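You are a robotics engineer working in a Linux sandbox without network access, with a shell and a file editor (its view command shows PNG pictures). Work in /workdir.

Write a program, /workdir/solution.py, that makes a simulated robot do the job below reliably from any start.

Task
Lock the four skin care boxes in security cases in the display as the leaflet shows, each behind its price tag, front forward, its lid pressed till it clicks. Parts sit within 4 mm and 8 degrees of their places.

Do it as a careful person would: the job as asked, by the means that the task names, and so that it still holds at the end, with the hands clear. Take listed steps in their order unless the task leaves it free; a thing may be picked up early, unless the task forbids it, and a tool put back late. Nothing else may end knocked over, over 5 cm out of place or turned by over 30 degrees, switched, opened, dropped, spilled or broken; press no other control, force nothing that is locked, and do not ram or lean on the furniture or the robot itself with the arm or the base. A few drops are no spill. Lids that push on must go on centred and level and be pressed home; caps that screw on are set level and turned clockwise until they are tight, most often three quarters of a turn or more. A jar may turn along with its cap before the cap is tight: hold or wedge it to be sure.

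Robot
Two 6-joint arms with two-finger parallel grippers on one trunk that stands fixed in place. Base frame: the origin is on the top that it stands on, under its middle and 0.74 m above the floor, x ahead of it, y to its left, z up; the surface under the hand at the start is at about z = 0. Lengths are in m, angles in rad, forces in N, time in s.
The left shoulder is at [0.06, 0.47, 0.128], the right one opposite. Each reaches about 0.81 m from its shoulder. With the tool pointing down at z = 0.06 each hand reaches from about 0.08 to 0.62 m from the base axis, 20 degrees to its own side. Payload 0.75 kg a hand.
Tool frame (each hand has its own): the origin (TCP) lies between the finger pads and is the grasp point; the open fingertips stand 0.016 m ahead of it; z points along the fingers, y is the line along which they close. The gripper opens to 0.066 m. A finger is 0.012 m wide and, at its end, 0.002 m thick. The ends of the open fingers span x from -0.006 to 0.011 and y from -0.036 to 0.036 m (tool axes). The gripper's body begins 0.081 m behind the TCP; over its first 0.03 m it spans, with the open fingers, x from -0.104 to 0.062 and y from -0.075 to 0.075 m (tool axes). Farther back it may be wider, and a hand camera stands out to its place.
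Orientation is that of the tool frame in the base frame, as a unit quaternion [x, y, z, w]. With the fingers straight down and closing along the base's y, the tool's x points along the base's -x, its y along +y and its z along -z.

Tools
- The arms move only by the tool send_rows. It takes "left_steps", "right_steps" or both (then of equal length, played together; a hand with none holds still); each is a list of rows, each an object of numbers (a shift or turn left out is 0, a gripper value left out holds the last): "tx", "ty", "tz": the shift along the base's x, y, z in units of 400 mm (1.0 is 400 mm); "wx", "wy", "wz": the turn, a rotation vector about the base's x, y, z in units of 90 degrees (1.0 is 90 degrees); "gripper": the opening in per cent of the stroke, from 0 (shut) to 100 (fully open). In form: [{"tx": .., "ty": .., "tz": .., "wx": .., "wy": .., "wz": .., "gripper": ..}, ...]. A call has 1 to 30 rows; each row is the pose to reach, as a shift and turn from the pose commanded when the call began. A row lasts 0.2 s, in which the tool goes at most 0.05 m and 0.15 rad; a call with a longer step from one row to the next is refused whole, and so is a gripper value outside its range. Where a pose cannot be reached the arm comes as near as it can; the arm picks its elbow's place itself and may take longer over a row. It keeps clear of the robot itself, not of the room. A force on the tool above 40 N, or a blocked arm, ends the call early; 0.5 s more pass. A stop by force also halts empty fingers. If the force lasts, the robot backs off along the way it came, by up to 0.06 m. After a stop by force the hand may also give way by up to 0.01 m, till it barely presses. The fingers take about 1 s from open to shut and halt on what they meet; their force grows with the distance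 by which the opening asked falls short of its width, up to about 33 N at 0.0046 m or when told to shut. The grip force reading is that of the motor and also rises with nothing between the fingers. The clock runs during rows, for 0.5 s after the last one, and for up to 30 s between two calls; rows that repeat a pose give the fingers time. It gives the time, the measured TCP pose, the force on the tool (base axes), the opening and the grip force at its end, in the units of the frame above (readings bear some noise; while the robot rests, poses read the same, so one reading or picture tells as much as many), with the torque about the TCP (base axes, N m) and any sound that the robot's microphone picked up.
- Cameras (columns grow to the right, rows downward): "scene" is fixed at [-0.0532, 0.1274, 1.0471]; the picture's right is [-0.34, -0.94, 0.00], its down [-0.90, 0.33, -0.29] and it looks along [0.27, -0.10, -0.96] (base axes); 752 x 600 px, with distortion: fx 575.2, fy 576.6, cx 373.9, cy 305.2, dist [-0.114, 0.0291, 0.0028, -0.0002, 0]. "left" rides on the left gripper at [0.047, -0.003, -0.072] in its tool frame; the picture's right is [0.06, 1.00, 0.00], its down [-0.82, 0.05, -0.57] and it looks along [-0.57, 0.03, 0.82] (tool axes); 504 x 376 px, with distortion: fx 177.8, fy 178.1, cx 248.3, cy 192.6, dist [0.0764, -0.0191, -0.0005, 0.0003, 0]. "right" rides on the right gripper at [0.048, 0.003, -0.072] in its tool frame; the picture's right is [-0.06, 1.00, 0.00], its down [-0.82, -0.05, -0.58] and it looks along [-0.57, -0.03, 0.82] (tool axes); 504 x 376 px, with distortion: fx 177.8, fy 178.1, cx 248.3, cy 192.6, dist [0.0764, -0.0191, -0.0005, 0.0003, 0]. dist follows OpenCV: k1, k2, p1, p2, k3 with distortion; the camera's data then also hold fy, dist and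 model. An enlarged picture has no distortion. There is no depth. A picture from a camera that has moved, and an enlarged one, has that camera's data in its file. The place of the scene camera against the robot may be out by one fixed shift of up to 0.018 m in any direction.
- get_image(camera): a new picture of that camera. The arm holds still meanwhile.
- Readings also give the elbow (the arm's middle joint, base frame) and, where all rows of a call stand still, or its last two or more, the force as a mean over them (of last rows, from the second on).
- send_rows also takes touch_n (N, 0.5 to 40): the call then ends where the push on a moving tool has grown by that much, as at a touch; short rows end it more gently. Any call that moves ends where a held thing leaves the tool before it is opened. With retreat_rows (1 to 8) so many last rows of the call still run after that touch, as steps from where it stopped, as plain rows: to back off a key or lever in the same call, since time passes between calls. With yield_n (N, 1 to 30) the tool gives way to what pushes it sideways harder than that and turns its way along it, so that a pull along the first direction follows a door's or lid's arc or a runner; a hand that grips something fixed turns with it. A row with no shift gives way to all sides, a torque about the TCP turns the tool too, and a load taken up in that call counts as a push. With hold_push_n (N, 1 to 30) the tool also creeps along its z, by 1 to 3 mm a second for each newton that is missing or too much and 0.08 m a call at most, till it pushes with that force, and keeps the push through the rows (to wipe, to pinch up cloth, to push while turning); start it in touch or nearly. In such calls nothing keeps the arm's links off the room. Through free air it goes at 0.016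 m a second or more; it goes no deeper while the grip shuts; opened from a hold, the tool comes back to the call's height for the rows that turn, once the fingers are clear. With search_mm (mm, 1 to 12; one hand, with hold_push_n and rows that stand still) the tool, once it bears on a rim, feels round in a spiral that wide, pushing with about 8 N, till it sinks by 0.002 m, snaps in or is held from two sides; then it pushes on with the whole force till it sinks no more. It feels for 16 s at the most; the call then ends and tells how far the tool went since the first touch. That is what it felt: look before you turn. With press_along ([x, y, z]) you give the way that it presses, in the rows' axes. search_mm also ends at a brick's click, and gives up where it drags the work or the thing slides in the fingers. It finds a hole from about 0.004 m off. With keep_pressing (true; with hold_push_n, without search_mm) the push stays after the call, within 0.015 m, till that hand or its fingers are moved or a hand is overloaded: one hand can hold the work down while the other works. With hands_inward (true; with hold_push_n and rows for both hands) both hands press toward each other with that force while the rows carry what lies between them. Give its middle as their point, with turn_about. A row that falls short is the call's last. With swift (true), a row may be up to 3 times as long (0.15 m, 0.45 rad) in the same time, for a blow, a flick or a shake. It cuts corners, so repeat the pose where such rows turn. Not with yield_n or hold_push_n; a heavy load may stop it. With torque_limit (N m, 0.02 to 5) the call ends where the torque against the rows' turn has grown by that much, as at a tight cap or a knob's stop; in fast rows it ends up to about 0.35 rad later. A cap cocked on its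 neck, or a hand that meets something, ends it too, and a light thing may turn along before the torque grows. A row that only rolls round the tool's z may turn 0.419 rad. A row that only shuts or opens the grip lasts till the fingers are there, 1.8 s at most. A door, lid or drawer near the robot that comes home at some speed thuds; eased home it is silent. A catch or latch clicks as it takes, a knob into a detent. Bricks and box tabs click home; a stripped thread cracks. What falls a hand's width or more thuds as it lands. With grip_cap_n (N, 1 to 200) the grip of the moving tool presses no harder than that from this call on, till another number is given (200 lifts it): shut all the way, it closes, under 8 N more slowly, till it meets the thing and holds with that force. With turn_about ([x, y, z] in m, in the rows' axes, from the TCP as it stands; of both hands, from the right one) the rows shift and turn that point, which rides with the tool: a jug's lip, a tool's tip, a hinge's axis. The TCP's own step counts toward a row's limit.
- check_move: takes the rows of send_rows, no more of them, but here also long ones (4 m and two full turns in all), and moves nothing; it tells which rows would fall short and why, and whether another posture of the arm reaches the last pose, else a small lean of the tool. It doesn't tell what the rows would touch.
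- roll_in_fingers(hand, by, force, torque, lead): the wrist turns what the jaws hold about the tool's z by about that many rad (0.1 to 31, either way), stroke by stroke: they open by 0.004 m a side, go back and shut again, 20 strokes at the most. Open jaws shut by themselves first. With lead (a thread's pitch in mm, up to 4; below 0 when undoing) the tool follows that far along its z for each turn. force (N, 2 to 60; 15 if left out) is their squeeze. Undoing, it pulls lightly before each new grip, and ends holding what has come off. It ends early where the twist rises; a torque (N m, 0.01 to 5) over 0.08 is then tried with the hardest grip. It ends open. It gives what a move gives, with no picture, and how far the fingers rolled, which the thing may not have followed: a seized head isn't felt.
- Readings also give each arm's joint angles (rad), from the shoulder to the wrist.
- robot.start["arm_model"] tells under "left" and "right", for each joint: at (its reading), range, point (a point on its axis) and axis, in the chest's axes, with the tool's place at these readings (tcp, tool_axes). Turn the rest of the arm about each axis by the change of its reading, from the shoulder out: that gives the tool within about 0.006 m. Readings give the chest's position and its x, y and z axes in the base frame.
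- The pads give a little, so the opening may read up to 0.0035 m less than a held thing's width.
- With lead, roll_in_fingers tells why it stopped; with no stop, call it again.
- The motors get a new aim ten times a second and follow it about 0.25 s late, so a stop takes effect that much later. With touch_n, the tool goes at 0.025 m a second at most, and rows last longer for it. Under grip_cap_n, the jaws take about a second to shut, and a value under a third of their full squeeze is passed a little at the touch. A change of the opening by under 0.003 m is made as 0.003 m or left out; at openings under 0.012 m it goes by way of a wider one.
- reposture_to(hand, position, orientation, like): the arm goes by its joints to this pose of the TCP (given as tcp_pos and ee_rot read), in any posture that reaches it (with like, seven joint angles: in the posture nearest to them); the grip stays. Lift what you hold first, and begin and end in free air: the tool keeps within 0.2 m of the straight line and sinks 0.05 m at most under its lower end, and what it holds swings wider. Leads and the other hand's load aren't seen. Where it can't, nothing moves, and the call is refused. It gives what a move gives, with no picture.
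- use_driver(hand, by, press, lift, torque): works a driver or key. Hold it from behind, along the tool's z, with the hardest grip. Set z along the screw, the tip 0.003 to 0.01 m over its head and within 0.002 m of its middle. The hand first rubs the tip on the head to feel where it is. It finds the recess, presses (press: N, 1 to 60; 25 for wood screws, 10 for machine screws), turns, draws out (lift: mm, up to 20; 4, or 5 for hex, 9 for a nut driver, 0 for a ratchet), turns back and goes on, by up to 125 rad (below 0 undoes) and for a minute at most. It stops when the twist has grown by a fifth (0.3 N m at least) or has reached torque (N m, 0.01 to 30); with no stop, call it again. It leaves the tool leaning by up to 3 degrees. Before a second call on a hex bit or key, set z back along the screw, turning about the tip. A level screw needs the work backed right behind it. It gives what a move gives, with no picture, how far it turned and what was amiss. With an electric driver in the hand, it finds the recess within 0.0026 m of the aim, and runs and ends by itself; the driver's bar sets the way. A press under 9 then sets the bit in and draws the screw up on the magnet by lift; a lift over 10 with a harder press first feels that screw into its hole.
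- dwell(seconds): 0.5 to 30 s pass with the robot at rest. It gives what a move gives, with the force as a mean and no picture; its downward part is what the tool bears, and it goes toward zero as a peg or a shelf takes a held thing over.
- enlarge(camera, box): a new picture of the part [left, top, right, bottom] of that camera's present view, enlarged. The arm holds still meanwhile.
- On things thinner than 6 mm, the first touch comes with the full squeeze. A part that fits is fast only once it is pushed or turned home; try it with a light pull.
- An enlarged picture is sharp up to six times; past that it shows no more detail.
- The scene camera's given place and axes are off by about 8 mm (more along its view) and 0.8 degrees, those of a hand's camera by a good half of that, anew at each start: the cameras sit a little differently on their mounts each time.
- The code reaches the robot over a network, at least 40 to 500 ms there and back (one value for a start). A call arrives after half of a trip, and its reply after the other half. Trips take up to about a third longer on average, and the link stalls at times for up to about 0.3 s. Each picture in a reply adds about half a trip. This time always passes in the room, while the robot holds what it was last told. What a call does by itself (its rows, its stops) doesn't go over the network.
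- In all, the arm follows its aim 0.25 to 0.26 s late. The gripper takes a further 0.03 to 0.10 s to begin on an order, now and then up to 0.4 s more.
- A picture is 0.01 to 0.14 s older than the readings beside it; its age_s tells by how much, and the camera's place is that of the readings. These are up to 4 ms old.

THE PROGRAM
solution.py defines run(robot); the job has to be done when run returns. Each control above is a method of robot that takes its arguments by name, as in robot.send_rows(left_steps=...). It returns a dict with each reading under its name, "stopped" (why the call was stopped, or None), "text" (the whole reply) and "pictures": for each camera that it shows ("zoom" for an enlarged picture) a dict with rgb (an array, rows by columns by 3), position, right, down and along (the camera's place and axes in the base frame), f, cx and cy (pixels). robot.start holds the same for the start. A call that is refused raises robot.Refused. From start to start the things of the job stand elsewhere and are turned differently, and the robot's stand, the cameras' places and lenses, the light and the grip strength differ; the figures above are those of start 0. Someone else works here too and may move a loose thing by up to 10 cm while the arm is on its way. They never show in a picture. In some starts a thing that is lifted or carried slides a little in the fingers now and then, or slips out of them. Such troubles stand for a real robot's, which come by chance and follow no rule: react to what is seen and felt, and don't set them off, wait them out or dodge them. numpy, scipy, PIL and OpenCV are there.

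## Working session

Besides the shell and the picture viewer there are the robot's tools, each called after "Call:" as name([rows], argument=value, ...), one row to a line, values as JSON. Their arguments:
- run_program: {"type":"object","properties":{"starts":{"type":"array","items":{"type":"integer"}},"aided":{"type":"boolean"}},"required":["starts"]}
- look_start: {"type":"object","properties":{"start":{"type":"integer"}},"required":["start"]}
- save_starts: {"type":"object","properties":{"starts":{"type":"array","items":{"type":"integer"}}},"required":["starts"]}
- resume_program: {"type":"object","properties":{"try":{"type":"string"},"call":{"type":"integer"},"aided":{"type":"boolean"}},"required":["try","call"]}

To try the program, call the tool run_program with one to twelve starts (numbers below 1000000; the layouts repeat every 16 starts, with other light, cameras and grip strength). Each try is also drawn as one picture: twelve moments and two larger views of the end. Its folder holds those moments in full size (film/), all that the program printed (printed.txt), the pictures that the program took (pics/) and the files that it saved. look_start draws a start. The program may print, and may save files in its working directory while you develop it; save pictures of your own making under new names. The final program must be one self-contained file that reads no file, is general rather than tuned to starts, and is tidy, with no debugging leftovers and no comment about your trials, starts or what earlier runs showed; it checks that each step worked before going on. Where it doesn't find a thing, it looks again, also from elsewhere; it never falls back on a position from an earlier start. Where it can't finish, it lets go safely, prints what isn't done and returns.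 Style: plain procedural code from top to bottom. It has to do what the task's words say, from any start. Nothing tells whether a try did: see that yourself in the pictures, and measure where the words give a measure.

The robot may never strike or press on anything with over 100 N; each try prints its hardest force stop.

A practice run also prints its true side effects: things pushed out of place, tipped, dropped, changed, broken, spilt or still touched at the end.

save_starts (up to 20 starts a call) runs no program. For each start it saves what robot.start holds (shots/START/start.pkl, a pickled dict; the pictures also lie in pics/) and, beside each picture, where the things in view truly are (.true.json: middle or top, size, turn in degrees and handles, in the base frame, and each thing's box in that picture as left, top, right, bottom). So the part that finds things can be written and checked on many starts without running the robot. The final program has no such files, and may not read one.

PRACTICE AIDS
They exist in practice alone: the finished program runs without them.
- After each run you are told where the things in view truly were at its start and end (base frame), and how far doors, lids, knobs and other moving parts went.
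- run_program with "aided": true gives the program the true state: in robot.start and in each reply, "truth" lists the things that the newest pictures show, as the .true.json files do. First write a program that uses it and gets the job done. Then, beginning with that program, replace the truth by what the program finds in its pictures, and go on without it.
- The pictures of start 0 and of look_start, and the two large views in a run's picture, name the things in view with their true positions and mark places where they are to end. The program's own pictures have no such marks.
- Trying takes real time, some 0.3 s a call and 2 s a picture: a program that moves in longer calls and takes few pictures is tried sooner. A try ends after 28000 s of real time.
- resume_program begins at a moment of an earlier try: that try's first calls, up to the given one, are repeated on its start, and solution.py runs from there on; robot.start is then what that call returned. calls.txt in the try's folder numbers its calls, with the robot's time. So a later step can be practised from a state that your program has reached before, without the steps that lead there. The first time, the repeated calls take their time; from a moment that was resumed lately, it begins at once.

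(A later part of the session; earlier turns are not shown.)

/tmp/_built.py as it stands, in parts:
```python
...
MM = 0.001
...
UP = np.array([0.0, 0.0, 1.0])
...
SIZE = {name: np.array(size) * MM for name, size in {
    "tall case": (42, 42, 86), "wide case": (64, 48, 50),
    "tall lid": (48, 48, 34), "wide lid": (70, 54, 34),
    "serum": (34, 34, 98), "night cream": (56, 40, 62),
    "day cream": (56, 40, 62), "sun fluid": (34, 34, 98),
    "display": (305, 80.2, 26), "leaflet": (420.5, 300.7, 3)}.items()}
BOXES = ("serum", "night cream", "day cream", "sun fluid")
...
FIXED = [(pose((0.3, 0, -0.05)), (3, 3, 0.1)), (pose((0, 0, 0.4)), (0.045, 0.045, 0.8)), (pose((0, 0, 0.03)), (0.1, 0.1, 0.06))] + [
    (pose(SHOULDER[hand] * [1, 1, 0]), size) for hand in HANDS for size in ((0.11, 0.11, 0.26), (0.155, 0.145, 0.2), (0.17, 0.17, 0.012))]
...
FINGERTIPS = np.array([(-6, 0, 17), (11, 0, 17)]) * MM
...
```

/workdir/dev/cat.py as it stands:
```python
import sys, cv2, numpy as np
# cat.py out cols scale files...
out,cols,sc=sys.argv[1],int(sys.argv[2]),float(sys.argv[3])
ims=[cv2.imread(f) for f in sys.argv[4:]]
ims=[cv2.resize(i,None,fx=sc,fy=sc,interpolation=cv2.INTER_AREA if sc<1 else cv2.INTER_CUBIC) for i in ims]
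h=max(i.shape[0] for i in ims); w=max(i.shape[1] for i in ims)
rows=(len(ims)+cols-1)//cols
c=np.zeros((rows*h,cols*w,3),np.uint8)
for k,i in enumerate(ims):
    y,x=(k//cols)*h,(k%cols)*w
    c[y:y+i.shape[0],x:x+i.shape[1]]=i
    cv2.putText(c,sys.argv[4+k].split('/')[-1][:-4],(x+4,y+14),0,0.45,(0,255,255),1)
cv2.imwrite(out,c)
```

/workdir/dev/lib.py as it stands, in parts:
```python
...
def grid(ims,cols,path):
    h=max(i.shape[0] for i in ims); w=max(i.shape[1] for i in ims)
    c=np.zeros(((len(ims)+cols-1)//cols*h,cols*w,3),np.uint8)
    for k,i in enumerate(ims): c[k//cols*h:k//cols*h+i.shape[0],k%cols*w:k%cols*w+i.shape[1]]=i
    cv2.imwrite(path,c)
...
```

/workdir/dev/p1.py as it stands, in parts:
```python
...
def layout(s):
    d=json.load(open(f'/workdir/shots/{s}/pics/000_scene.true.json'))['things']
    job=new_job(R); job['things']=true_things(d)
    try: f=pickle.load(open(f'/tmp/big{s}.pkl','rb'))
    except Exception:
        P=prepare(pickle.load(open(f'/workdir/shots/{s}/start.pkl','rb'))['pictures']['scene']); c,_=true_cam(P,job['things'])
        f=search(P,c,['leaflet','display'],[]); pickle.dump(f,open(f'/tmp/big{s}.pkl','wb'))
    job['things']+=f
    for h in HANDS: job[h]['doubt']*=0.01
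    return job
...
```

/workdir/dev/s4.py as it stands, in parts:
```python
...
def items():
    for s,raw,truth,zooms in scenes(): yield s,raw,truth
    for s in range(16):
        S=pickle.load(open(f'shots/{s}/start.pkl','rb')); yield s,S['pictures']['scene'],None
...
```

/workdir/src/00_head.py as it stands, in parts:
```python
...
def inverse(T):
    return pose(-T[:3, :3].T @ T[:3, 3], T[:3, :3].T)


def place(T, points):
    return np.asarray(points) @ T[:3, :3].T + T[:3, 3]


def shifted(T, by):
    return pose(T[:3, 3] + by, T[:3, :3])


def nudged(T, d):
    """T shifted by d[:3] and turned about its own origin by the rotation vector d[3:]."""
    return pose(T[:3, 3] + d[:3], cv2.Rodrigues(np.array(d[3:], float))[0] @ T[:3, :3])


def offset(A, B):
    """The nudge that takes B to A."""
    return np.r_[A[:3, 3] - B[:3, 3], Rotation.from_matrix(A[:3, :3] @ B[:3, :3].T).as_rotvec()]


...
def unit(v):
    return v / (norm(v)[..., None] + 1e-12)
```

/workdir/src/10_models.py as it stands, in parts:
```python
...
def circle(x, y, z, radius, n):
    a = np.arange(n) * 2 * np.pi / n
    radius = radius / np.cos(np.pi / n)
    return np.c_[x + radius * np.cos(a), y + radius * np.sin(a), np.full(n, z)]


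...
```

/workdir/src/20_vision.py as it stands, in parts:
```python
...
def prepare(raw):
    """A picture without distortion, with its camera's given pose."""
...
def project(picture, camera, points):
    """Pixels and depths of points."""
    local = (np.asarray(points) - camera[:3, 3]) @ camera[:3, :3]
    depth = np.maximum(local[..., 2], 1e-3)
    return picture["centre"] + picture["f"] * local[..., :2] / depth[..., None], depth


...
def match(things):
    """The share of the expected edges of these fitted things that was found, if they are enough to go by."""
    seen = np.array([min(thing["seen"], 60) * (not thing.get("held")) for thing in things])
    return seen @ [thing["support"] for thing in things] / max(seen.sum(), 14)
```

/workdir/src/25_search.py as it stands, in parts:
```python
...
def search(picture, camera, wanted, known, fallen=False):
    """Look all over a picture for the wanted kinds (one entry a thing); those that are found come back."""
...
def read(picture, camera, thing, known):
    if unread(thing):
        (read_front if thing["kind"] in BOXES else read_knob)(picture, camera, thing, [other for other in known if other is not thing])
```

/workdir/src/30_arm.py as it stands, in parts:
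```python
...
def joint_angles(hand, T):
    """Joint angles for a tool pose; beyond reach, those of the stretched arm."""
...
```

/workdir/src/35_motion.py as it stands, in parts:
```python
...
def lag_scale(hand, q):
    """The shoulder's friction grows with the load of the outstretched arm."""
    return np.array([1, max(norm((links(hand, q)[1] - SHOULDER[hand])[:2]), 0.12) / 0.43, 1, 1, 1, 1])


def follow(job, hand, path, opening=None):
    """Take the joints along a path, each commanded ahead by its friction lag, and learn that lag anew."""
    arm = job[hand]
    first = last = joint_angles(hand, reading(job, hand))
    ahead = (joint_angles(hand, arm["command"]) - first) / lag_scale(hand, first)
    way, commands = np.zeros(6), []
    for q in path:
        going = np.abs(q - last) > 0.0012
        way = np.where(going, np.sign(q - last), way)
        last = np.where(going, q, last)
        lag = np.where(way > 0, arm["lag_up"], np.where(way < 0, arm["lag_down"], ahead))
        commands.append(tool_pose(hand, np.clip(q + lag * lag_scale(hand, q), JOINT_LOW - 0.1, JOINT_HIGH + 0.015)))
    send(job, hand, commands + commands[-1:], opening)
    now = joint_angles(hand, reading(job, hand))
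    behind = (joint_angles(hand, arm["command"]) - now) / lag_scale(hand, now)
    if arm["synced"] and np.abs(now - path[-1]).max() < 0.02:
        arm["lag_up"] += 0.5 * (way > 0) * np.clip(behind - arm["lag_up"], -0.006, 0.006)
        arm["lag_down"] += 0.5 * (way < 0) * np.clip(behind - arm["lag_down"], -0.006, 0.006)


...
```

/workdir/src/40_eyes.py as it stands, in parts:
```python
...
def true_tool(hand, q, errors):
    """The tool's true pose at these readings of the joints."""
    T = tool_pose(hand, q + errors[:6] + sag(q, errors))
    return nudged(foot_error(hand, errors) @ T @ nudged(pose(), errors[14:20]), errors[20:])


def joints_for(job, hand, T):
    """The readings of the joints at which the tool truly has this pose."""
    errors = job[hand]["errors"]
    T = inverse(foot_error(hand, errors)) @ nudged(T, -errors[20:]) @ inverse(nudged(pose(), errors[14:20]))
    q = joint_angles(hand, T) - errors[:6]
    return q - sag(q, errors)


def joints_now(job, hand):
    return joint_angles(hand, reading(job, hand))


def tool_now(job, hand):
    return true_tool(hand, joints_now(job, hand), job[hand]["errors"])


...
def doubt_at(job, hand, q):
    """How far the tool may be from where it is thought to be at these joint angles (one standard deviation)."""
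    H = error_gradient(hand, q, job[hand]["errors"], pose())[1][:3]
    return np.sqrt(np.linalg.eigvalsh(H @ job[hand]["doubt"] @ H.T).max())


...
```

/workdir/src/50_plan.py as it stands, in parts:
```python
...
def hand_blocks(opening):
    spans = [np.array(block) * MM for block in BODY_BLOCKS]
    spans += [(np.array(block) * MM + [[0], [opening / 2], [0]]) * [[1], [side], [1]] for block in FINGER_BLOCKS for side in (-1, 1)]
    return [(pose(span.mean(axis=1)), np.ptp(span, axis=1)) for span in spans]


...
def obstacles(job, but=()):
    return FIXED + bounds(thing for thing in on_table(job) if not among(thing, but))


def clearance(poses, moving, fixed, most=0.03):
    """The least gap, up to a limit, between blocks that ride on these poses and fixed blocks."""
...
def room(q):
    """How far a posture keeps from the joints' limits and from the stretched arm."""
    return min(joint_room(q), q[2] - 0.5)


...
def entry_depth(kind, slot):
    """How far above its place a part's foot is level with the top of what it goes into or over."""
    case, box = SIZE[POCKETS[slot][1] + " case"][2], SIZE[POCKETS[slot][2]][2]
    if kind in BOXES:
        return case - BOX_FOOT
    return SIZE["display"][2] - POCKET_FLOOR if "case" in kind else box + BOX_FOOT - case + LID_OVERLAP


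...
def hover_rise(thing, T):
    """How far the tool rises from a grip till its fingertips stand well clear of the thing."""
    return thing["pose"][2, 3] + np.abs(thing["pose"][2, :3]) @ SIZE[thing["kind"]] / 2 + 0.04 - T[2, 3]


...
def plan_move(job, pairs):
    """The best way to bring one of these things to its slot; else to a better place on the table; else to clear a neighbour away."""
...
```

Call:
resume_program(try="021_start107", call=256, aided=true)

```text
start 107: the program ran to its end; ended at 378 s after 2 calls; force stops 0; side effects: safer is still touched; care purple is still touched; picture: runs/023_start107/film.png
truly, at the start (base frame, m): tall security case middle [0.317, 0.291, 0.043], turned -87.0 degrees; serum box middle [0.094, -0.238, 0.049], turned -74.0 degrees; wide security case middle [0.32, 0.211, 0.025], turned 22.0 degrees; night cream box middle [0.272, -0.31, 0.031], turned -90.0 degrees; wide security case middle [0.307, -0.113, 0.025], turned -99.0 degrees; day cream box middle [0.321, 0.074, 0.031], turned 39.0 degrees; tall security case middle [0.329, -0.199, 0.043], turned -68.0 degrees; sun fluid box middle [0.324, 0.414, 0.049], turned -87.0 degrees; tall lock lid middle [0.064, 0.16, 0.017], turned 98.0 degrees; wide lock lid middle [0.24, 0.402, 0.017], turned -105.0 degrees; wide lock lid middle [0.191, -0.278, 0.017], turned -53.0 degrees; tall lock lid middle [0.302, -0.417, 0.017], turned -144.0 degrees; security case leaflet middle [0.52, -0.06, 0.133], turned -91.0 degrees
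truly, at the end (base frame, m): tall security case middle [0.216, 0.126, 0.051], turned -90.0 degrees; serum box middle [0.216, 0.125, 0.069], turned -90.0 degrees; wide security case middle [0.214, 0.054, 0.033], turned -90.0 degrees; night cream box middle [0.214, 0.052, 0.043], turned -90.0 degrees; wide security case middle [0.215, -0.033, 0.033], turned -90.0 degrees; day cream box middle [0.215, -0.032, 0.043], turned -90.0 degrees; tall security case middle [0.215, -0.106, 0.051], turned 90.0 degrees; sun fluid box middle [0.324, 0.414, 0.049], turned -87.0 degrees; tall lock lid middle [0.061, 0.158, 0.017], turned 90.0 degrees; wide lock lid middle [0.24, 0.402, 0.017], turned -105.0 degrees; wide lock lid middle [0.191, -0.278, 0.017], turned -53.0 degrees; tall lock lid middle [0.302, -0.417, 0.017], turned -144.0 degrees; security case leaflet middle [0.52, -0.06, 0.133], turned -91.0 degrees
{'stopped': None, 'clock': 377.3, 'right_tcp_pos': [0.2213, 0.1184, 0.1153], 'right_ee_rot': [-0.663, 0.71, 0.196, 0.134], 'right_force': [-0.4, 3.0, 3.0], 'right_moment': [-0.04, 0.02, 0.07], 'right_width': 0.033, 'right_grip_force': 32.8, 'right_joint angles': [1.232, 0.653, 0.0, 1.042, 0.255, 1.033, -0.356], 'right_elbow': [0.1361, -0.2531, 0.3299], "right joints allow a turn about the tool's z of": [3.316, -2.618]}
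[('tall security case', [0.216, 0.126, 0.051], 1), ('serum box', [0.216, 0.125, 0.069], 1), ('tall security case', [0.215, -0.106, 0.051], 0)]
```

```bash
cd /workdir; python - <<'EOF'
import json,numpy as np
for n in (278,280,283,286,288):
    j=json.load(open('runs/021_start107/pics/%d_right.json'%n)); print(n,j['position'],j['along'])
import glob
for f in sorted(glob.glob('runs/023_start107/pics/*right.json')): j=json.load(open(f)); print(f,j['position'],j['along'])
EOF
python dev/cat.py view/a.png 2 1.5 runs/021_start107/pics/288_right.png runs/023_start107/r.png; grep -v check_move runs/021_start107/calls.txt | awk '$2>255 && $2<335 {printf "%s@%d%s ", $1,$2,substr($4,1,1)}'
```

```text
278 [0.1076, -0.304, 0.1834] [-0.2375, 0.8656, -0.4409]
280 [0.1073, -0.3039, 0.137] [-0.2255, 0.8714, -0.4358]
283 [0.221, 0.0449, 0.2466] [0.0074, 0.8807, -0.4736]
286 [0.22, 0.0439, 0.2365] [0.0106, 0.8842, -0.4669]
288 [0.2199, 0.044, 0.2272] [0.0097, 0.8844, -0.4664]
runs/023_start107/pics/293_right.json [0.2206, 0.0437, 0.1584] [0.0239, 0.881, -0.4725]
187@257s 188@259s 189@263s 190@263g 191@265s 192@265g 193@267s 194@272s 195@272g 196@274s 197@274g 198@275s 199@276g 200@277s 201@278s 202@280s 203@280g 207@286s 208@288s 209@288g 210@290s 211@290g 212@292s 213@294s 214@295s 215@296s 216@298s 217@299r 218@304s 219@305s 220@306r 221@306g 222@307e 223@307e 224@307e 225@307e 226@308e 227@308e 228@313s 229@314g 230@320s 231@320e 232@320e 233@321e 234@332s 235@332g 
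```

View /workdir/view/a.png

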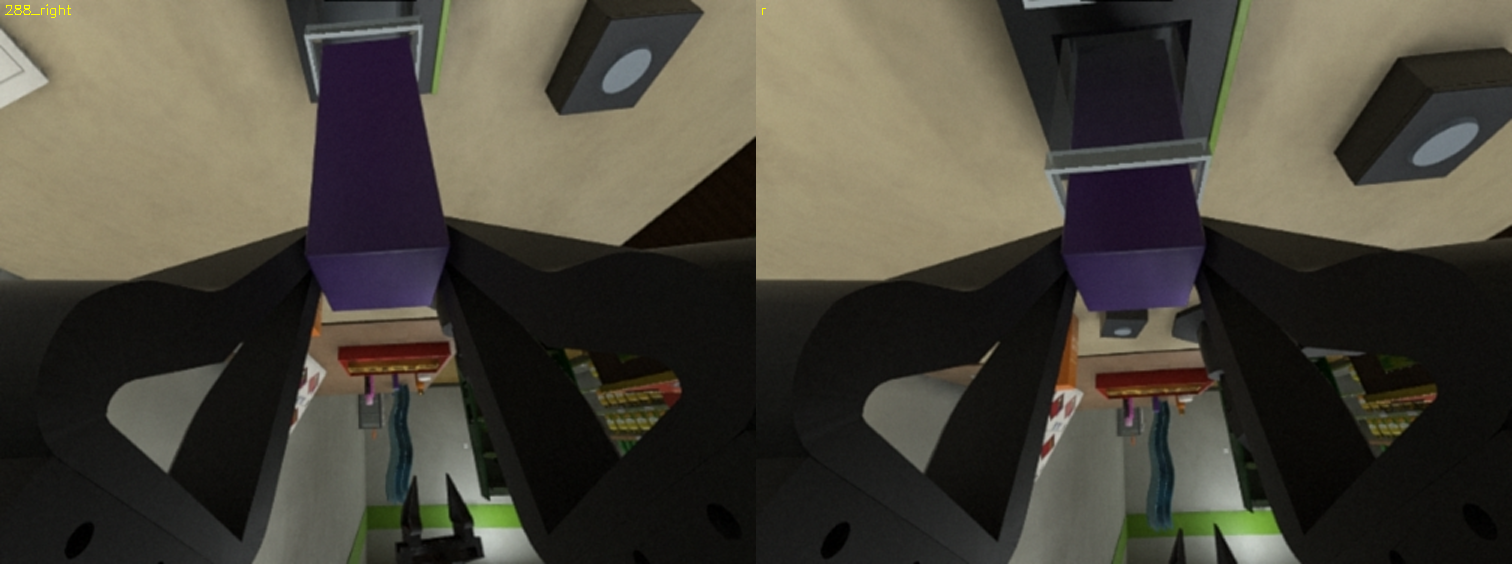

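```bash
cd /workdir; cat > dev/r1.py <<'EOF'
import sys; sys.path.insert(0,'/workdir/dev')
from lib import *
import re
for run in sorted(sum([glob.glob('/workdir/runs/'+p) for p in sys.argv[1:]],[])):
    try: moves=pickle.load(open(run+'/moves.pkl','rb'))
    except Exception: continue
    L=open(run+'/log.txt').read().split('\n'); out=[]
    looks=[(i,l) for i,l in enumerate(L) if re.match(r'  L\d',l)]
    for (i,a),(j,b) in zip(looks,looks[1:]):
        if 'inhand' in a and 'inhand' not in b and L[j+1].startswith('  PUT slot') and 'None' not in L[j+1]:
            n=int(re.search(r'#(\d+)',a).group(1)); num=b.split()[0][1:]
            st,hand,P,foc,truth=pickle.load(open(run+'/looks/%s.pkl'%num,'rb')); job=pickle.loads(st); t=job['things'][foc[0]]
            if 'lid' in t['kind']: continue
            m=[x for x in moves if x[0]>n][0]
            job['reply']=m[3]; T=tool_now(job,hand); arm=job[hand]
            seat=t['pose']; entry=entry_depth(t['kind'],t['slot']); rim=seat[2,3]-SIZE[t['kind']][2]/2+entry
            tips=place(seat@arm['grip'],FINGERTIPS)[:,2].min(); want=max(0.7*MM,rim+5*MM-tips)
            d=offset(T@inverse(arm['grip']),seat)
            out.append('%s%s%+.0f:%+.1f'%(''.join(w[0] for w in t['kind'].split()),hand[0],np.degrees(np.arccos(-T[2,2])),(d[2]-want)/MM))
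    print(run[-11:],' '.join(out))
EOF
python dev/r1.py '020*' '022*' '019*'
```

```text
019_start33 wcl+0:+0.7 wcr+0:-0.0 tcr+0:-0.3 tcl+0:-0.5 dcl+0:-0.6 ncr+9:-3.8 sfl+27:+0.6 sr+27:-3.4
019_start34 wcl+0:+1.1 wcr+0:+1.4 tcr+0:+0.6 tcl+1:-0.0 dcl+1:+1.9 ncr+9:+1.5 sfr+2:+2.1 sl+2:+1.4
019_start35 wcr+0:-0.3 wcl+1:+0.3 tcl+1:-0.1 tcr+0:-0.2 ncr+18:+3.9 sfl+18:-4.4 sl+18:+2.0
019_start36 wcr+9:-0.6 tcr+1:+0.1 tcl+0:-0.3 dcl+1:-0.4 sl+18:+2.4 sfl+26:-2.3
019_start37 wcl+0:+0.3 wcr+0:+0.2 tcr+0:+3.3 tcl+1:-0.1 ncr+18:+1.3 sl+20:+2.0 sfl+36:+1.5 dcl+0:+1.7
019_start38 wcl+0:+0.8 tcl+1:+0.3 tcr+0:-0.0 sfl+27:-5.9 sr+35:-1.2 dcr+0:+1.2
019_start39 wcr+0:+0.3 wcl+1:+0.2 tcl+0:+0.4 tcr+1:-1.0 dcl+0:+0.4 ncr+18:+4.9
019_start40 wcr+1:+0.2 wcl+9:+1.8 tcl+0:-0.5 tcr+0:+0.4 dcl+1:+0.6 ncr+18:-4.4 sfl+18:-2.3
020_start33 wcl+1:-0.5 wcr+0:-0.2 tcr+1:+0.2 tcl+1:+0.6 dcl+1:-1.3 ncr+9:-6.2 sfl+27:-6.4 sr+27:-4.4
020_start34 wcl+0:+1.1 wcr+0:-0.5 tcr+1:+0.5 tcl+0:+0.1 dcl+1:-1.7 ncr+9:-2.6 sfl+26:-2.2 sl+1:-0.2
020_start35 wcl+1:+0.3 wcl+0:-0.0 tcl+0:-0.3 tcr+0:-0.2 ncr+18:-1.6 sfl+17:-3.4 sl+17:+1.0
020_start36 tcl+0:+0.1 wcl+0:-0.2 wcr+1:+0.6 tcr+0:+0.4 ncr+9:-1.8 dcl+1:-2.7 sl+19:+0.9 sfl+27:-3.3
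020_start37 wcl+1:-0.3 wcr+0:+0.6 tcr+0:+0.6 tcl+1:-0.1 ncr+18:+5.2 sl+20:+1.4 sfl+35:-5.9 dcl+1:+0.1
020_start38 wcl+0:-0.0 wcl+0:+1.2 tcl+1:-0.3 tcr+0:+1.0 ncr+9:-5.3 sfl+27:+0.2 sr+35:-3.5 dcr+1:+0.8
020_start39 wcr+0:-0.1 wcl+0:-0.1 tcl+0:-0.7 tcr+0:-0.1 dcl+1:+0.8 ncr+19:-1.3 sfr+1:-0.7 sl+27:+0.7
020_start40 wcr+1:-0.4 wcl+9:+0.4 tcl+1:+0.2 tcr+1:-0.1 dcl+0:-1.1 ncr+18:-1.4 sfl+17:-4.3 sl+9:+0.5
22_start107 wcr+0:+0.2 tcr+0:-0.1 tcl+1:+0.2 wcl+1:-1.0 dcl+0:+0.4 ncr+0:-2.6 sfl+27:-1.5 sr+26:-4.3
```

```bash
cd /workdir; cat > dev/r2.py <<'EOF'
import sys; sys.path.insert(0,'/workdir/dev')
from lib import *
import re
for run in sorted(sum([glob.glob('/workdir/runs/'+p) for p in sys.argv[1:]],[])):
    try: moves=pickle.load(open(run+'/moves.pkl','rb'))
    except Exception: continue
    L=open(run+'/log.txt').read().split('\n'); out=[]
    looks=[(i,l) for i,l in enumerate(L) if re.match(r'  L\d',l)]
    for (i,a),(j,b) in zip(looks,looks[1:]):
        if 'inhand' in a and 'inhand' not in b and L[j+1].startswith('  PUT slot') and 'None' not in L[j+1]:
            n=int(re.search(r'#(\d+)',a).group(1)); num=b.split()[0][1:]
            st,hand,P,foc,truth=pickle.load(open(run+'/looks/%s.pkl'%num,'rb')); job=pickle.loads(st); t=job['things'][foc[0]]
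            if t['kind'] not in BOXES: continue
            before=pickle.loads(pickle.load(open(run+'/looks/%s.pkl'%a.split()[0][1:],'rb'))[0])
            q0=joints_now(before,hand); c0=before[hand]['command']
            m=[x for x in moves if x[0]>n][0]; row=m[2][hand+'_steps'][-1]
            c1=nudged(c0,np.array([row[k] for k in('tx','ty','tz','wx','wy','wz')])*np.repeat([0.4,np.pi/2],3))
            job['reply']=m[3]; T=tool_now(job,hand); arm=job[hand]; q1=joints_now(job,hand)
            seat=t['pose']; entry=entry_depth(t['kind'],t['slot']); rim=seat[2,3]-SIZE[t['kind']][2]/2+entry
            tips=place(seat@arm['grip'],FINGERTIPS)[:,2].min(); want=max(0.7*MM,rim+5*MM-tips)
            d=offset(T@inverse(arm['grip']),seat); qw=joints_for(job,hand,shifted(seat,UP*want)@arm['grip'])
            f=lambda v:' '.join('%4.0f'%(x*1000) for x in v[[1,2,4]])
            print(run[-2:],'%-3s%s %+5.1f'%(''.join(w[0] for w in t['kind'].split()),hand[0],(d[2]-want)/MM),'q',f(q1),'| move',f(qw-q0),'| miss',f(q1-qw),'| ahead0',f((joint_angles(hand,c0)-q0)/lag_scale(hand,q0)),'| ahead1',f((joint_angles(hand,c1)-q1)/lag_scale(hand,q1)),'| up',f(before[hand]['lag_up']),'dn',f(before[hand]['lag_down']))
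EOF
python dev/r2.py '020*'
```

```text
33 dc l  -1.3 q  669 1054 1417 | move   17   56  -73 | miss    3   -1   -3 | ahead0   -4   -6   -4 | ahead1   -5   -5   -0 | up   -3   -6    2 dn  -40  -10   -3
33 nc r  -6.2 q  656 1103 1271 | move    9   80  -97 | miss   11   -0   -2 | ahead0  -43    5  -10 | ahead1   -8    5   -7 | up    1    5    3 dn  -39  -18   -8
33 sf l  -6.4 q  571 1184  941 | move   14  188 -206 | miss    8    5   -3 | ahead0  -45    4   -9 | ahead1   -7   -2   -4 | up   -0    3    3 dn  -44  -12   -6
33 s  r  -4.4 q  674 1003 1042 | move  -17  240 -232 | miss    8   -2    3 | ahead0  -41   -1   -7 | ahead1   -5   -0  -10 | up    1   -2    3 dn  -39  -14   -6
34 dc l  -1.7 q  722  948 1507 | move    6   68  -77 | miss    7   -6    6 | ahead0   -4   -6    2 | ahead1  -10    6   -9 | up   -5    0    3 dn  -40  -13   -3
34 nc r  -2.6 q  698 1008 1277 | move   -0   82  -93 | miss    7   -4    2 | ahead0   -2  -10   -2 | ahead1   -7   -0   -5 | up   -2   -4    4 dn  -42  -17   -2
34 sf l  -2.2 q  647 1025 1083 | move    6  196 -200 | miss    2    1    4 | ahead0  -46    1   -8 | ahead1   -6   -4   -4 | up   -4   -2    1 dn  -44  -10   -0
34 s  l  -0.2 q  200 1680 1314 | move   51  142 -179 | miss   -6    9   -8 | ahead0   -8    7   -6 | ahead1    1   -6    4 | up   -4    2    4 dn  -38  -14   -4
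35 nc r  -1.6 q  801  841 1229 | move   -4   85  -89 | miss    4   -3    3 | ahead0   -4  -15    8 | ahead1  -37    2   -7 | up   -6   -1    3 dn  -34  -13   -4
35 sf l  -3.4 q  556 1151 1178 | move   -1  217 -224 | miss    4    4   -2 | ahead0  -43    0   -4 | ahead1   -5   -4   -2 | up   -2   -0    2 dn  -42  -18   -4
35 s  l  +1.0 q  -67 2045 1011 | move   73  126 -176 | miss   -1   -2    2 | ahead0   -2   -0   -3 | ahead1   -2    1   -5 | up   -3   -1    5 dn  -40  -20   -3
36 nc r  -1.8 q  690 1018 1306 | move   18   60  -73 | miss    2    3   -2 | ahead0  -38   -5    0 | ahead1   -5   -6    1 | up   -4   -3   -0 dn  -40   -9   -1
36 dc l  -2.7 q  715  977 1421 | move    1   96 -101 | miss    4    2   -3 | ahead0   -6   -1   -1 | ahead1  -10   -4    1 | up   -6   -2    4 dn  -44  -11   -2
36 s  l  +0.9 q   11 1957  873 | move   65  156 -214 | miss   -5    4   -3 | ahead0   -4    4   -9 | ahead1   -0   -3   -3 | up   -7    1    1 dn  -46   -9   -7
36 sf l  -3.3 q  619 1092  952 | move   -1  214 -222 | miss    5    1   -3 | ahead0  -42   -1   -5 | ahead1   -6   -2   -1 | up   -2   -0    5 dn  -45  -12   -4
37 nc r  +5.2 q  771  862 1241 | move   -3   86  -91 | miss    3  -22   16 | ahead0   -8    4  -10 | ahead1  -42   22  -20 | up   -5   -1    3 dn  -40  -18   -5
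37 s  l  +1.4 q  -59 2044 1004 | move   63  154 -207 | miss   -6    1   -4 | ahead0    0   -3   -1 | ahead1    1   -1    2 | up   -6   -1    0 dn  -43  -12   -2
37 sf l  -5.9 q  697 1001 1384 | move   23  169 -145 | miss    8    4   -8 | ahead0  -44    7   -7 | ahead1   -6    0    2 | up   -0    4    2 dn  -43  -14   -6
37 dc l  +0.1 q  544 1263 1331 | move    7   75 -102 | miss    4   -7   10 | ahead0   -4   -2   -1 | ahead1   -9   10  -14 | up   -5    3    0 dn  -42  -12   -4
38 nc r  -5.3 q  721  973 1354 | move   15   62  -73 | miss    8    3   -4 | ahead0  -38    3   -5 | ahead1   -9    2   -3 | up   -3    5    3 dn  -39  -13   -7
38 sf l  +0.2 q  665 1010 1063 | move    2  195 -191 | miss   -1    0    1 | ahead0  -40   -1   -7 | ahead1   -4    0   -6 | up   -4    0    5 dn  -39  -15   -5
38 s  r  -3.5 q  645 1092  884 | move    4  180 -187 | miss    4    4   -6 | ahead0   -8   -1  -12 | ahead1   -8   -0   -3 | up   -5    3    1 dn  -39  -13   -9
38 dc r  +0.8 q  484 1365 1327 | move   25   57  -81 | miss   -3    1    1 | ahead0   -6    1   -2 | ahead1   -4   -0   -3 | up   -6    1    1 dn  -44  -15   -2
39 dc l  +0.8 q  540 1266 1373 | move   16   67  -89 | miss    2   -7    6 | ahead0   -4   -4   -3 | ahead1   -7    2   -8 | up   -5   -5    6 dn  -40  -22   -2
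39 nc r  -1.3 q  827  801 1255 | move  -44  169 -156 | miss    3   -1   -4 | ahead0   -1  -35   13 | ahead1  -43    3   -6 | up   -7    2    2 dn  -40  -14  -10
39 sf r  -0.7 q  396 1402 1364 | move   36  155 -189 | miss    1    1   -4 | ahead0   -1   -8    1 | ahead1   -4   -1    0 | up   -3   -0    2 dn  -39  -15   -4
39 s  l  +0.7 q  316 1572 1701 | move   50  149 -193 | miss   -2   -0    1 | ahead0   -3   -3    1 | ahead1   -3   -2   -0 | up   -5   -2    0 dn  -38  -15    1
40 dc l  -1.1 q  567 1232 1347 | move   17   59  -79 | miss    4   -4    4 | ahead0   -4   -3   -1 | ahead1   -7    1   -6 | up   -3   -3    3 dn  -41  -16   -2
40 nc r  -1.4 q  789  859 1196 | move  -19  115 -106 | miss    5   -6    7 | ahead0  -10   12   -8 | ahead1  -45    8  -12 | up   -5    3    5 dn  -41  -14   -6
40 sf l  -4.3 q  582 1117 1174 | move   -1  212 -218 | miss    8   -2    4 | ahead0  -41   -6   -2 | ahead1   -9    6   -8 | up   -2    4    5 dn  -45  -19   -4
40 s  l  +0.5 q    3 1947 1096 | move   58  147 -202 | miss   -2    1   -1 | ahead0   -0   -1   -3 | ahead1   -0   -1   -3 | up   -3   -0    4 dn  -44  -17   -4
```

```bash
cd /workdir; sed -n '/PICK #407/,/PUT slot 0/p' runs/022_start107/log.txt | cut -c1-200; cat > dev/r3.py <<'EOF'
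import sys; sys.path.insert(0,'/workdir/dev')
from lib import *
job=pickle.load(open('/workdir/runs/022_start107/state_407.pkl','rb'))
hand='left'; t=[t for t in job['things'] if t['kind']=='tall lid' and t.get('slot') is None][0]
class RR:
    def check_move(s,**k): return dict(text="")
job['robot']=RR()
p=plan_move(job,[(t,0)]); T=shifted(t['pose']@p['grip'],UP*hover_rise(t,t['pose']@p['grip']))
print(tool_now(job,hand),T,joints_now(job,hand),joints_for(job,hand,T),doubt_at(job,hand,joints_for(job,hand,T)))
mv=hand_blocks(0.066); 
print(clearance([T],mv,obstacles(job)),clearance([tool_now(job,hand)],mv,obstacles(job)))
for h in np.arange(0,0.35,0.04): print(h,[round(clearance([shifted(T,UP*h)],mv,[f])/MM) for f in FIXED[1:3]], room(joints_for(job,hand,shifted(T,UP*h))))
a,b=joints_now(job,hand),joints_for(job,hand,shifted(T,UP*0.12))
print([round(clearance([true_tool(hand,q,job[hand]['errors'])],mv,FIXED[1:3])/MM) for q in np.linspace(a,b,20)])
EOF
python dev/r3.py
```

```text
PICK #407 t=368 tall lid [0.06  0.159 0.017] left tilt -0 cost 0.0 slot 0 read
  TROUBLE no clear way for the left arm
  FITS1 tall lid 12s m0.50 z20 t109a err[-100  -69    3]/0 | m0.48 z90 t115a err[-123  -44   73]/0 | m0.47 z15 t142a err[-104  -66   -2]/0
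VISIT #422 [ 0.202 -0.486  0.02 ]
  L079 #424 t=400 r ok 0.1s arm[ -0.2  -0.7   1.7 |-0.11  0.14  0.28] d:0.64/59 sf:0.99/22 wl:0.80/10 wl:0.42/11 tl:0.97/24 tc:0.29/6
    cross m0.50 z20 t109a err[-100  -69    3]/0 -> m0.25 z90 t112a err[-123  -47   73]/0
    cross m0.48 z90 t115a err[-123  -44   73]/0 -> m0.28 z182 t114a err[-154  -17  165]/0
    cross m0.47 z15 t142a err[-104  -66   -2]/0 -> m0.20 z66 t143a err[-122  -51   49]/0
    cross m0.47 z37 t108a err[-107  -64   20]/0 -> m0.23 z89 t109a err[-123  -47   72]/0
    cross m0.47 z38 t108a err[-105  -62   21]/0 -> m0.19 z69 t107a err[-115  -53   52]/0
    cross m0.46 z73 t108a err[-119  -51   56]/0 -> m0.24 z147 t105a err[-145  -29  130]/0
SURVEY #425 12.5s d(215,11,13) s(215,127,61) nc(215,54,43) dc(215,-32,43) sf(215,-106,61) wl(215,55,67) wl(215,-33,67) tl(304,-418,18) tc(215,-106,51) tc(215,129,51) wc(215,55,33) wc(215,-32,33) tl(60
VISIT #425 [0.06  0.159 0.017]
  L080 #428 t=416 l ok 0.1s arm[  0.8   0.6  -0.7 | 0.21  0.14 -0.14] d:0.24/31 tl:1.00/43
PICK #438 t=416 tall lid [ 0.304 -0.418  0.018] right tilt -0 cost 0.0 slot 3 
  L081 #442 t=431 r ok 0.0s arm[ -0.1  -1.1  -0.5 |-0.08 -0.16 -0.08] tl:0.97/68
  L082 #444 t=433 r ok 0.0s arm[  0.5   0.1   0.5 |-0.18 -0.17  0.01] tl:1.00/70
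  gripped 47.3 force 33
  L083 #447 t=442 r ok 0.3s arm[ -1.3   0.2  -0.7 | 0.10  0.12 -0.33] inhand[  0.2  -0.0   0.2 | 0.39  0.53 -0.01] goal[ -0.7   0.1  35.3 |-0.63 -0.22 -1.30] d:0.83/96 s:0.88/19 sf:0.18/3 wl:0.71/35 w
  L084 #449 t=443 r ok 0.2s arm[ -0.1  -0.5  -0.2 | 0.03 -0.08  0.01] inhand[ -0.0   0.0   0.0 |-0.03  0.06  0.02] goal[  0.3  -0.5  28.2 |-0.16 -0.31 -0.14] d:0.85/99 s:0.91/19 wl:0.70/34 wl:0.27/16 
  L085 #451 t=445 r ok 0.1s arm[  0.1   0.2  -0.2 | 0.01 -0.02  0.03] inhand[  0.1   0.0  -0.0 |-0.05  0.14  0.03] goal[ -0.6  -0.7  17.9 |-0.28 -0.09 -0.02] d:0.84/103 s:0.94/20 wl:0.71/35 wl:0.45/26
  L086 #453 t=447 r ok 0.1s arm[  0.3   0.2   0.0 | 0.04 -0.02  0.04] inhand[  0.0  -0.0  -0.0 | 0.10  0.00 -0.08] goal[  0.5  -0.1  13.5 |-0.26 -0.04  0.16] d:0.82/94 s:0.94/21 wl:0.82/35 wl:0.67/29 
  L087 #455 t=449 r ok 0.1s arm[  0.1   0.1  -0.1 | 0.03  0.05  0.00] inhand[  0.0   0.0  -0.1 |-0.48  1.76  0.10] goal[  0.3   0.5   6.9 |-1.66  0.34  0.19] d:0.82/96 s:0.90/21 wl:0.85/35 wl:0.71/35 
   #456 t=451 send_rows   heard: snap
  PRESS [ 3  1 19]* [-3 -1  2]
  L088 #460 t=454 r ok 0.3s arm[  0.2  -0.2   0.2 |-0.00  0.08  0.07] d:0.87/119 s:0.89/19 wl:0.51/33 wl:0.33/42 tl:0.69/68 tc:1.00/10 tl:1.00/22
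  PUT slot 3 [ -0.2   0.5   0.0 | 0.00  0.00  0.62]
PICK #460 t=454 tall lid [0.06  0.159 0.017] left tilt -0 cost 0.0 slot 0 read
  L089 #463 t=468 l ok 0.1s arm[  0.0   0.4   0.2 |-0.00 -0.36 -0.08] d:0.64/126 sf:1.00/9 wl:0.83/12 tl:0.96/68
  L090 #465 t=470 l ok 0.0s arm[  0.1  -0.2   0.5 |-0.12  0.14 -0.08] d:0.68/57 tl:0.94/70
  gripped 47.3 force 33
  L091 #468 t=475 l ok 0.2s arm[ -0.8  -0.3  -0.1 | 0.03  0.11  0.31] inhand[  0.2   0.0   5.6 |-0.24 -1.43 -0.12] goal[ -2.8   0.6  33.9 |-1.26 -0.25  0.46] d:0.83/98 s:0.11/4 sf:1.00/3 wl:0.13/12 wl
  L092 #470 t=477 l ok 0.1s arm[  0.2   0.1  -0.1 | 0.04 -0.06  0.02] inhand[  0.0  -0.0   0.0 | 0.09  0.20 -0.02] goal[  0.9  -0.2  28.1 | 0.20  0.05  0.02] d:0.86/103 sf:1.00/3 wl:0.27/16 wl:0.64/34
  L093 #472 t=479 l ok 0.6s arm[ -0.0  -0.2  -0.1 | 0.04  0.01  0.07] inhand[  0.1   0.0  -0.1 |-0.05  0.18 -0.01] goal[  0.5  -0.1  18.2 | 0.74  0.18  0.04] d:0.88/101 sf:1.00/4 wl:0.47/26 wl:0.76/35
  L094 #474 t=481 l ok 0.5s arm[ -0.2  -0.1   0.2 |-0.02 -0.09 -0.07] inhand[  0.0   0.0  -0.0 |-0.02 -0.07 -0.01] goal[ -1.9  -0.2  12.6 |-0.16 -0.08 -0.08] d:0.84/104 wl:0.49/29 wl:0.77/35 tl:0.91/3
  L095 #476 t=483 l ok 0.5s arm[  0.1   0.1  -0.3 | 0.01 -0.04  0.05] inhand[  0.0  -0.0  -0.0 | 0.02  0.03 -0.00] goal[ -0.6   0.5  12.5 |-0.19 -0.16 -0.36] d:0.84/101 wl:0.55/29 wl:0.86/35 tl:0.91/3
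  L096 #478 t=485 l ok 0.5s arm[  0.0  -0.2   0.2 |-0.07  0.07 -0.13] inhand[  0.0  -0.0  -0.0 | 0.00  0.04 -0.04] goal[  0.3  -0.3   3.5 |-0.30 -0.16 -0.19] d:0.82/96 sf:1.00/3 wl:0.75/40 wl:0.85/36 
   #479 t=487 send_rows   heard: snap
  PRESS [ 7 -1 24]* [0 0 6]
  L097 #483 t=491 l ok 0.2s arm[ -0.0  -0.2  -0.2 | 0.08  0.01 -0.02] d:0.86/117 sf:1.00/3 wl:0.35/40 wl:0.63/34 tl:0.97/35 tl:0.75/68
  PUT slot 0 [  0.4   0.1   0.0 |-0.00 -0.00 -0.18]
[[-0.009  1.    -0.009  0.216]
 [ 1.     0.009 -0.005  0.051]
 [-0.005 -0.009 -1.     0.122]
 [ 0.     0.     0.     1.   ]] [[-0.8   -0.6    0.002  0.307]
 [-0.6    0.8   -0.001 -0.418]
 [-0.001 -0.002 -1.     0.075]
 [ 0.     0.     0.     1.   ]] [-1.207  0.325  1.476 -0.047  1.32   0.343] [-1.295  1.097  0.426 -0.039  1.604 -1.953] 0.0013709545671902294
0.023071116649783913 0.021167054455293734
0.0 [30, 30] -0.07435636751593133
0.04 [30, 30] -0.07437998217400438
0.08 [30, 30] -0.07441692073369088
0.12 [30, 30] -0.07446626128278722
0.16 [30, 30] -0.07452695550092958
0.2 [30, 30] -0.07459786841289606
0.24 [30, 30] -0.07467781689384306
0.28 [30, 30] -0.074765604940017
0.32 [30, 30] -0.07486005430502368
[30, 30, 30, 30, 30, 30, 30, 30, 30, 30, 30, 30, 30, 30, 30, 30, 30, 30, 30, 30]
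```

```bash
cd /workdir; sed -i "s/and t.get('slot') is None\]\[0\]/and t.get('slot') is None and t['pose'][1,3]>0][0]/" dev/r3.py; python dev/r3.py
```

```text
[[-0.009  1.    -0.009  0.216]
 [ 1.     0.009 -0.005  0.051]
 [-0.005 -0.009 -1.     0.122]
 [ 0.     0.     0.     1.   ]] [[ 0.     1.     0.002  0.06 ]
 [ 1.    -0.    -0.002  0.156]
 [-0.002  0.002 -1.     0.074]
 [ 0.     0.     0.     1.   ]] [-1.207  0.325  1.476 -0.047  1.32   0.343] [-1.572 -0.022  2.128 -0.034  1.012 -0.017] 0.0008019827998493168
0.02307206250621941 0.021167054455293734
0.0 [24, 30] 0.862178538127541
0.04 [24, 30] 0.9974170745847184
0.08 [24, 30] 0.8924580415711478
0.12 [24, 30] 0.758097637409096
0.16 [24, 30] 0.6247986345994359
0.2 [24, 30] 0.49062193028260026
0.24 [24, 30] 0.3524648429119761
0.28 [24, 30] 0.20496645649360024
0.32 [24, 30] 0.03649531013011309
[30, 30, 30, 30, 30, 30, 30, 30, 30, 30, 27, 18, 11, 3, -5, -5, 2, 9, 17, 24]
```

```bash
cd /workdir; cat > dev/r4.py <<'EOF'
import sys; sys.path.insert(0,'/workdir/dev')
from lib import *
ims=[]
for s in range(16):
    P=prepare(pickle.load(open(f'/workdir/shots/{s}/start.pkl','rb'))['pictures']['scene'])
    im=np.clip(P['rgb']*1.5,0,255).astype(np.uint8)[:,:,::-1].copy()
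    uv,d=project(P,P['given'],np.array([0,0,0.55]))
    print(s,P['given'][:3,3],uv.round())
    if not(-50<uv[0]<800 and -50<uv[1]<650): continue
    for z in np.arange(0,0.9,0.1):
        uv,d=project(P,P['given'],np.array([0,0,z])); 
        if d>0.1: cv2.putText(im,'.%.1f'%z,tuple(np.rint(uv).astype(int).tolist()),0,0.5,(0,255,255),1)
    ims.append(cv2.resize(im,None,fx=0.66,fy=0.66))
grid(ims[:6],3,'/workdir/view/a.png')
EOF
python dev/r4.py
```

```text
0 [-0.053  0.127  1.047] [490. 368.]
1 [-0.297  0.43   0.809] [534.  97.]
2 [-0.043  0.2    1.039] [552. 342.]
3 [-0.091  0.122  1.026] [523. 398.]
4 [-0.192  0.055  1.361] [374. 367.]
5 [-0.224 -0.132  1.333] [370. 369.]
6 [ 0.082 -0.087  1.066] [216. 456.]
7 [-0.037 -0.104  1.029] [298. 417.]
8 [-0.046 -0.239  1.352] [246. 390.]
9 [-0.067  0.157  1.037] [490. 321.]
10 [-0.115 -0.14   0.993] [296. 319.]
11 [-0.133  0.077  1.041] [446. 345.]
12 [-0.172 -0.115  1.39 ] [316. 380.]
13 [-0.168 -0.334  1.331] [213. 341.]
14 [ 0.024 -0.26   1.061] [252. 189.]
15 [ 0.018 -0.215  1.063] [216. 345.]
```

View /workdir/view/a.png

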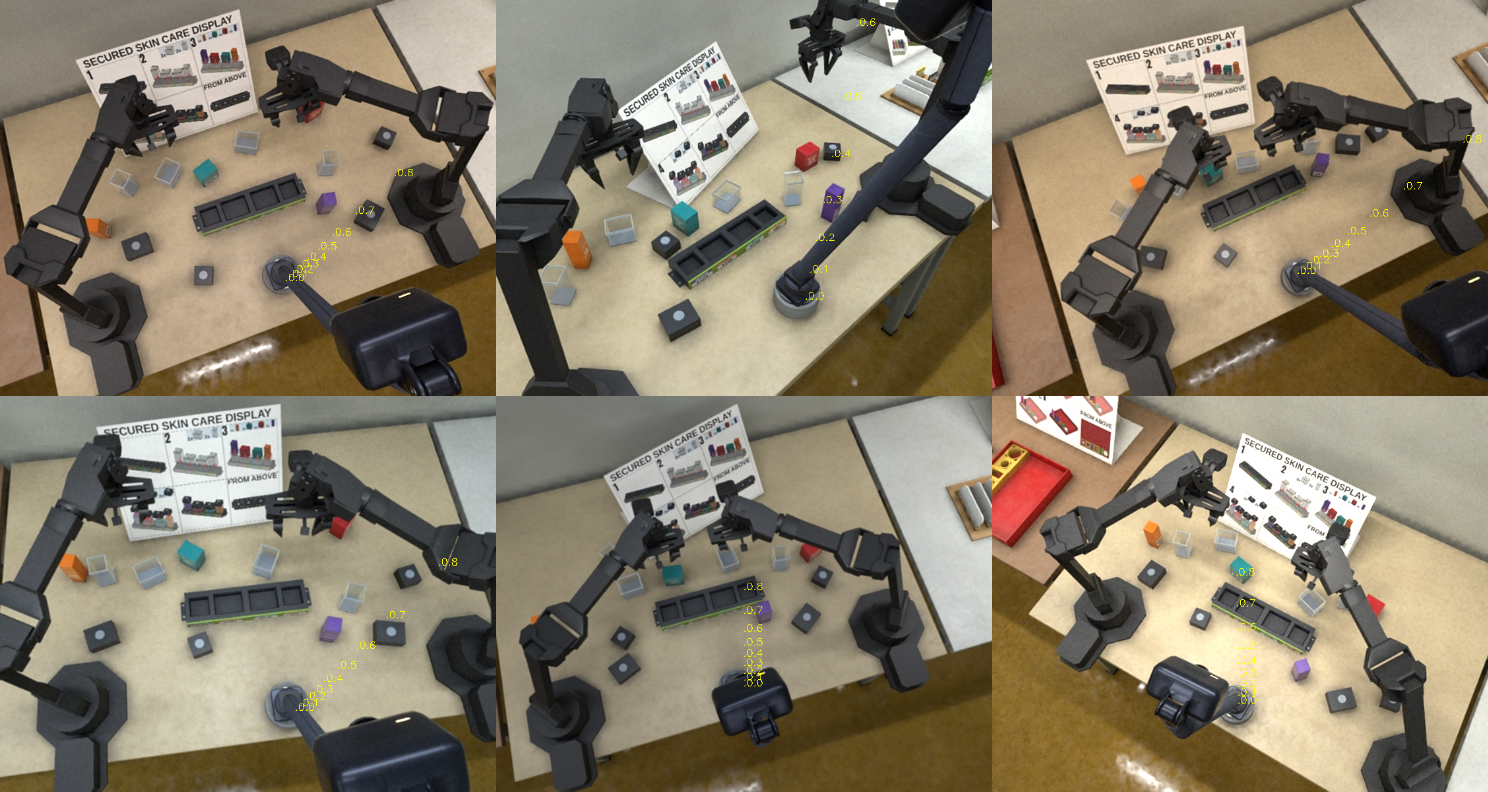

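```bash
cd /workdir; cat > dev/r5.py <<'EOF'
import sys; sys.path.insert(0,'/workdir/dev')
from lib import *
obs={0:(606,515),4:(385,461),5:(292,438),2:(700,470),3:(590,570)}
A=np.zeros((3,3));b=np.zeros(3);Ps={}
for s,uv in obs.items():
    P=Ps[s]=prepare(pickle.load(open(f'/workdir/shots/{s}/start.pkl','rb'))['pictures']['scene'])
    d=unit(P['given'][:3,:3]@np.r_[np.array(uv)-P['centre'],P['f']]); M=np.eye(3)-np.outer(d,d); A+=M; b+=M@P['given'][:3,3]
x=np.linalg.solve(A,b); print(x)
for s,P in Ps.items(): print(s,project(P,P['given'],x),obs[s])
ims=[]
for s in range(16):
    P=prepare(pickle.load(open(f'/workdir/shots/{s}/start.pkl','rb'))['pictures']['scene'])
    im=np.clip(P['rgb']*1.5,0,255).astype(np.uint8)[:,:,::-1].copy()
    for p,r in [(x,0.07)]+[(np.array([0,0,0.03])*(1-k)+np.array([x[0]-0.03,0,x[2]-0.1])*k,0.025) for k in np.linspace(0,1,8)]:
        uv,d=project(P,P['given'],p)
        if d>0.1: cv2.circle(im,tuple(np.rint(uv).astype(int).tolist()),int(r*P['f']/d),(0,255,255),1)
    ims.append(cv2.resize(im,None,fx=0.5,fy=0.5,interpolation=cv2.INTER_AREA))
grid(ims,4,'/workdir/view/a.png')
EOF
python dev/r5.py
```

```text
[-0.12   0.012  0.678]
0 (array([591.623, 520.795]), np.float64(0.34589293173289914)) (606, 515)
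4 (array([396.9  , 459.827]), np.float64(0.6719341383350775)) (385, 461)
5 (array([292.206, 427.52 ]), np.float64(0.6651924515846536)) (292, 438)
2 (array([695.221, 468.56 ]), np.float64(0.34533141863123634)) (700, 470)
3 (array([602.264, 584.697]), np.float64(0.3200923918901411)) (590, 570)
```

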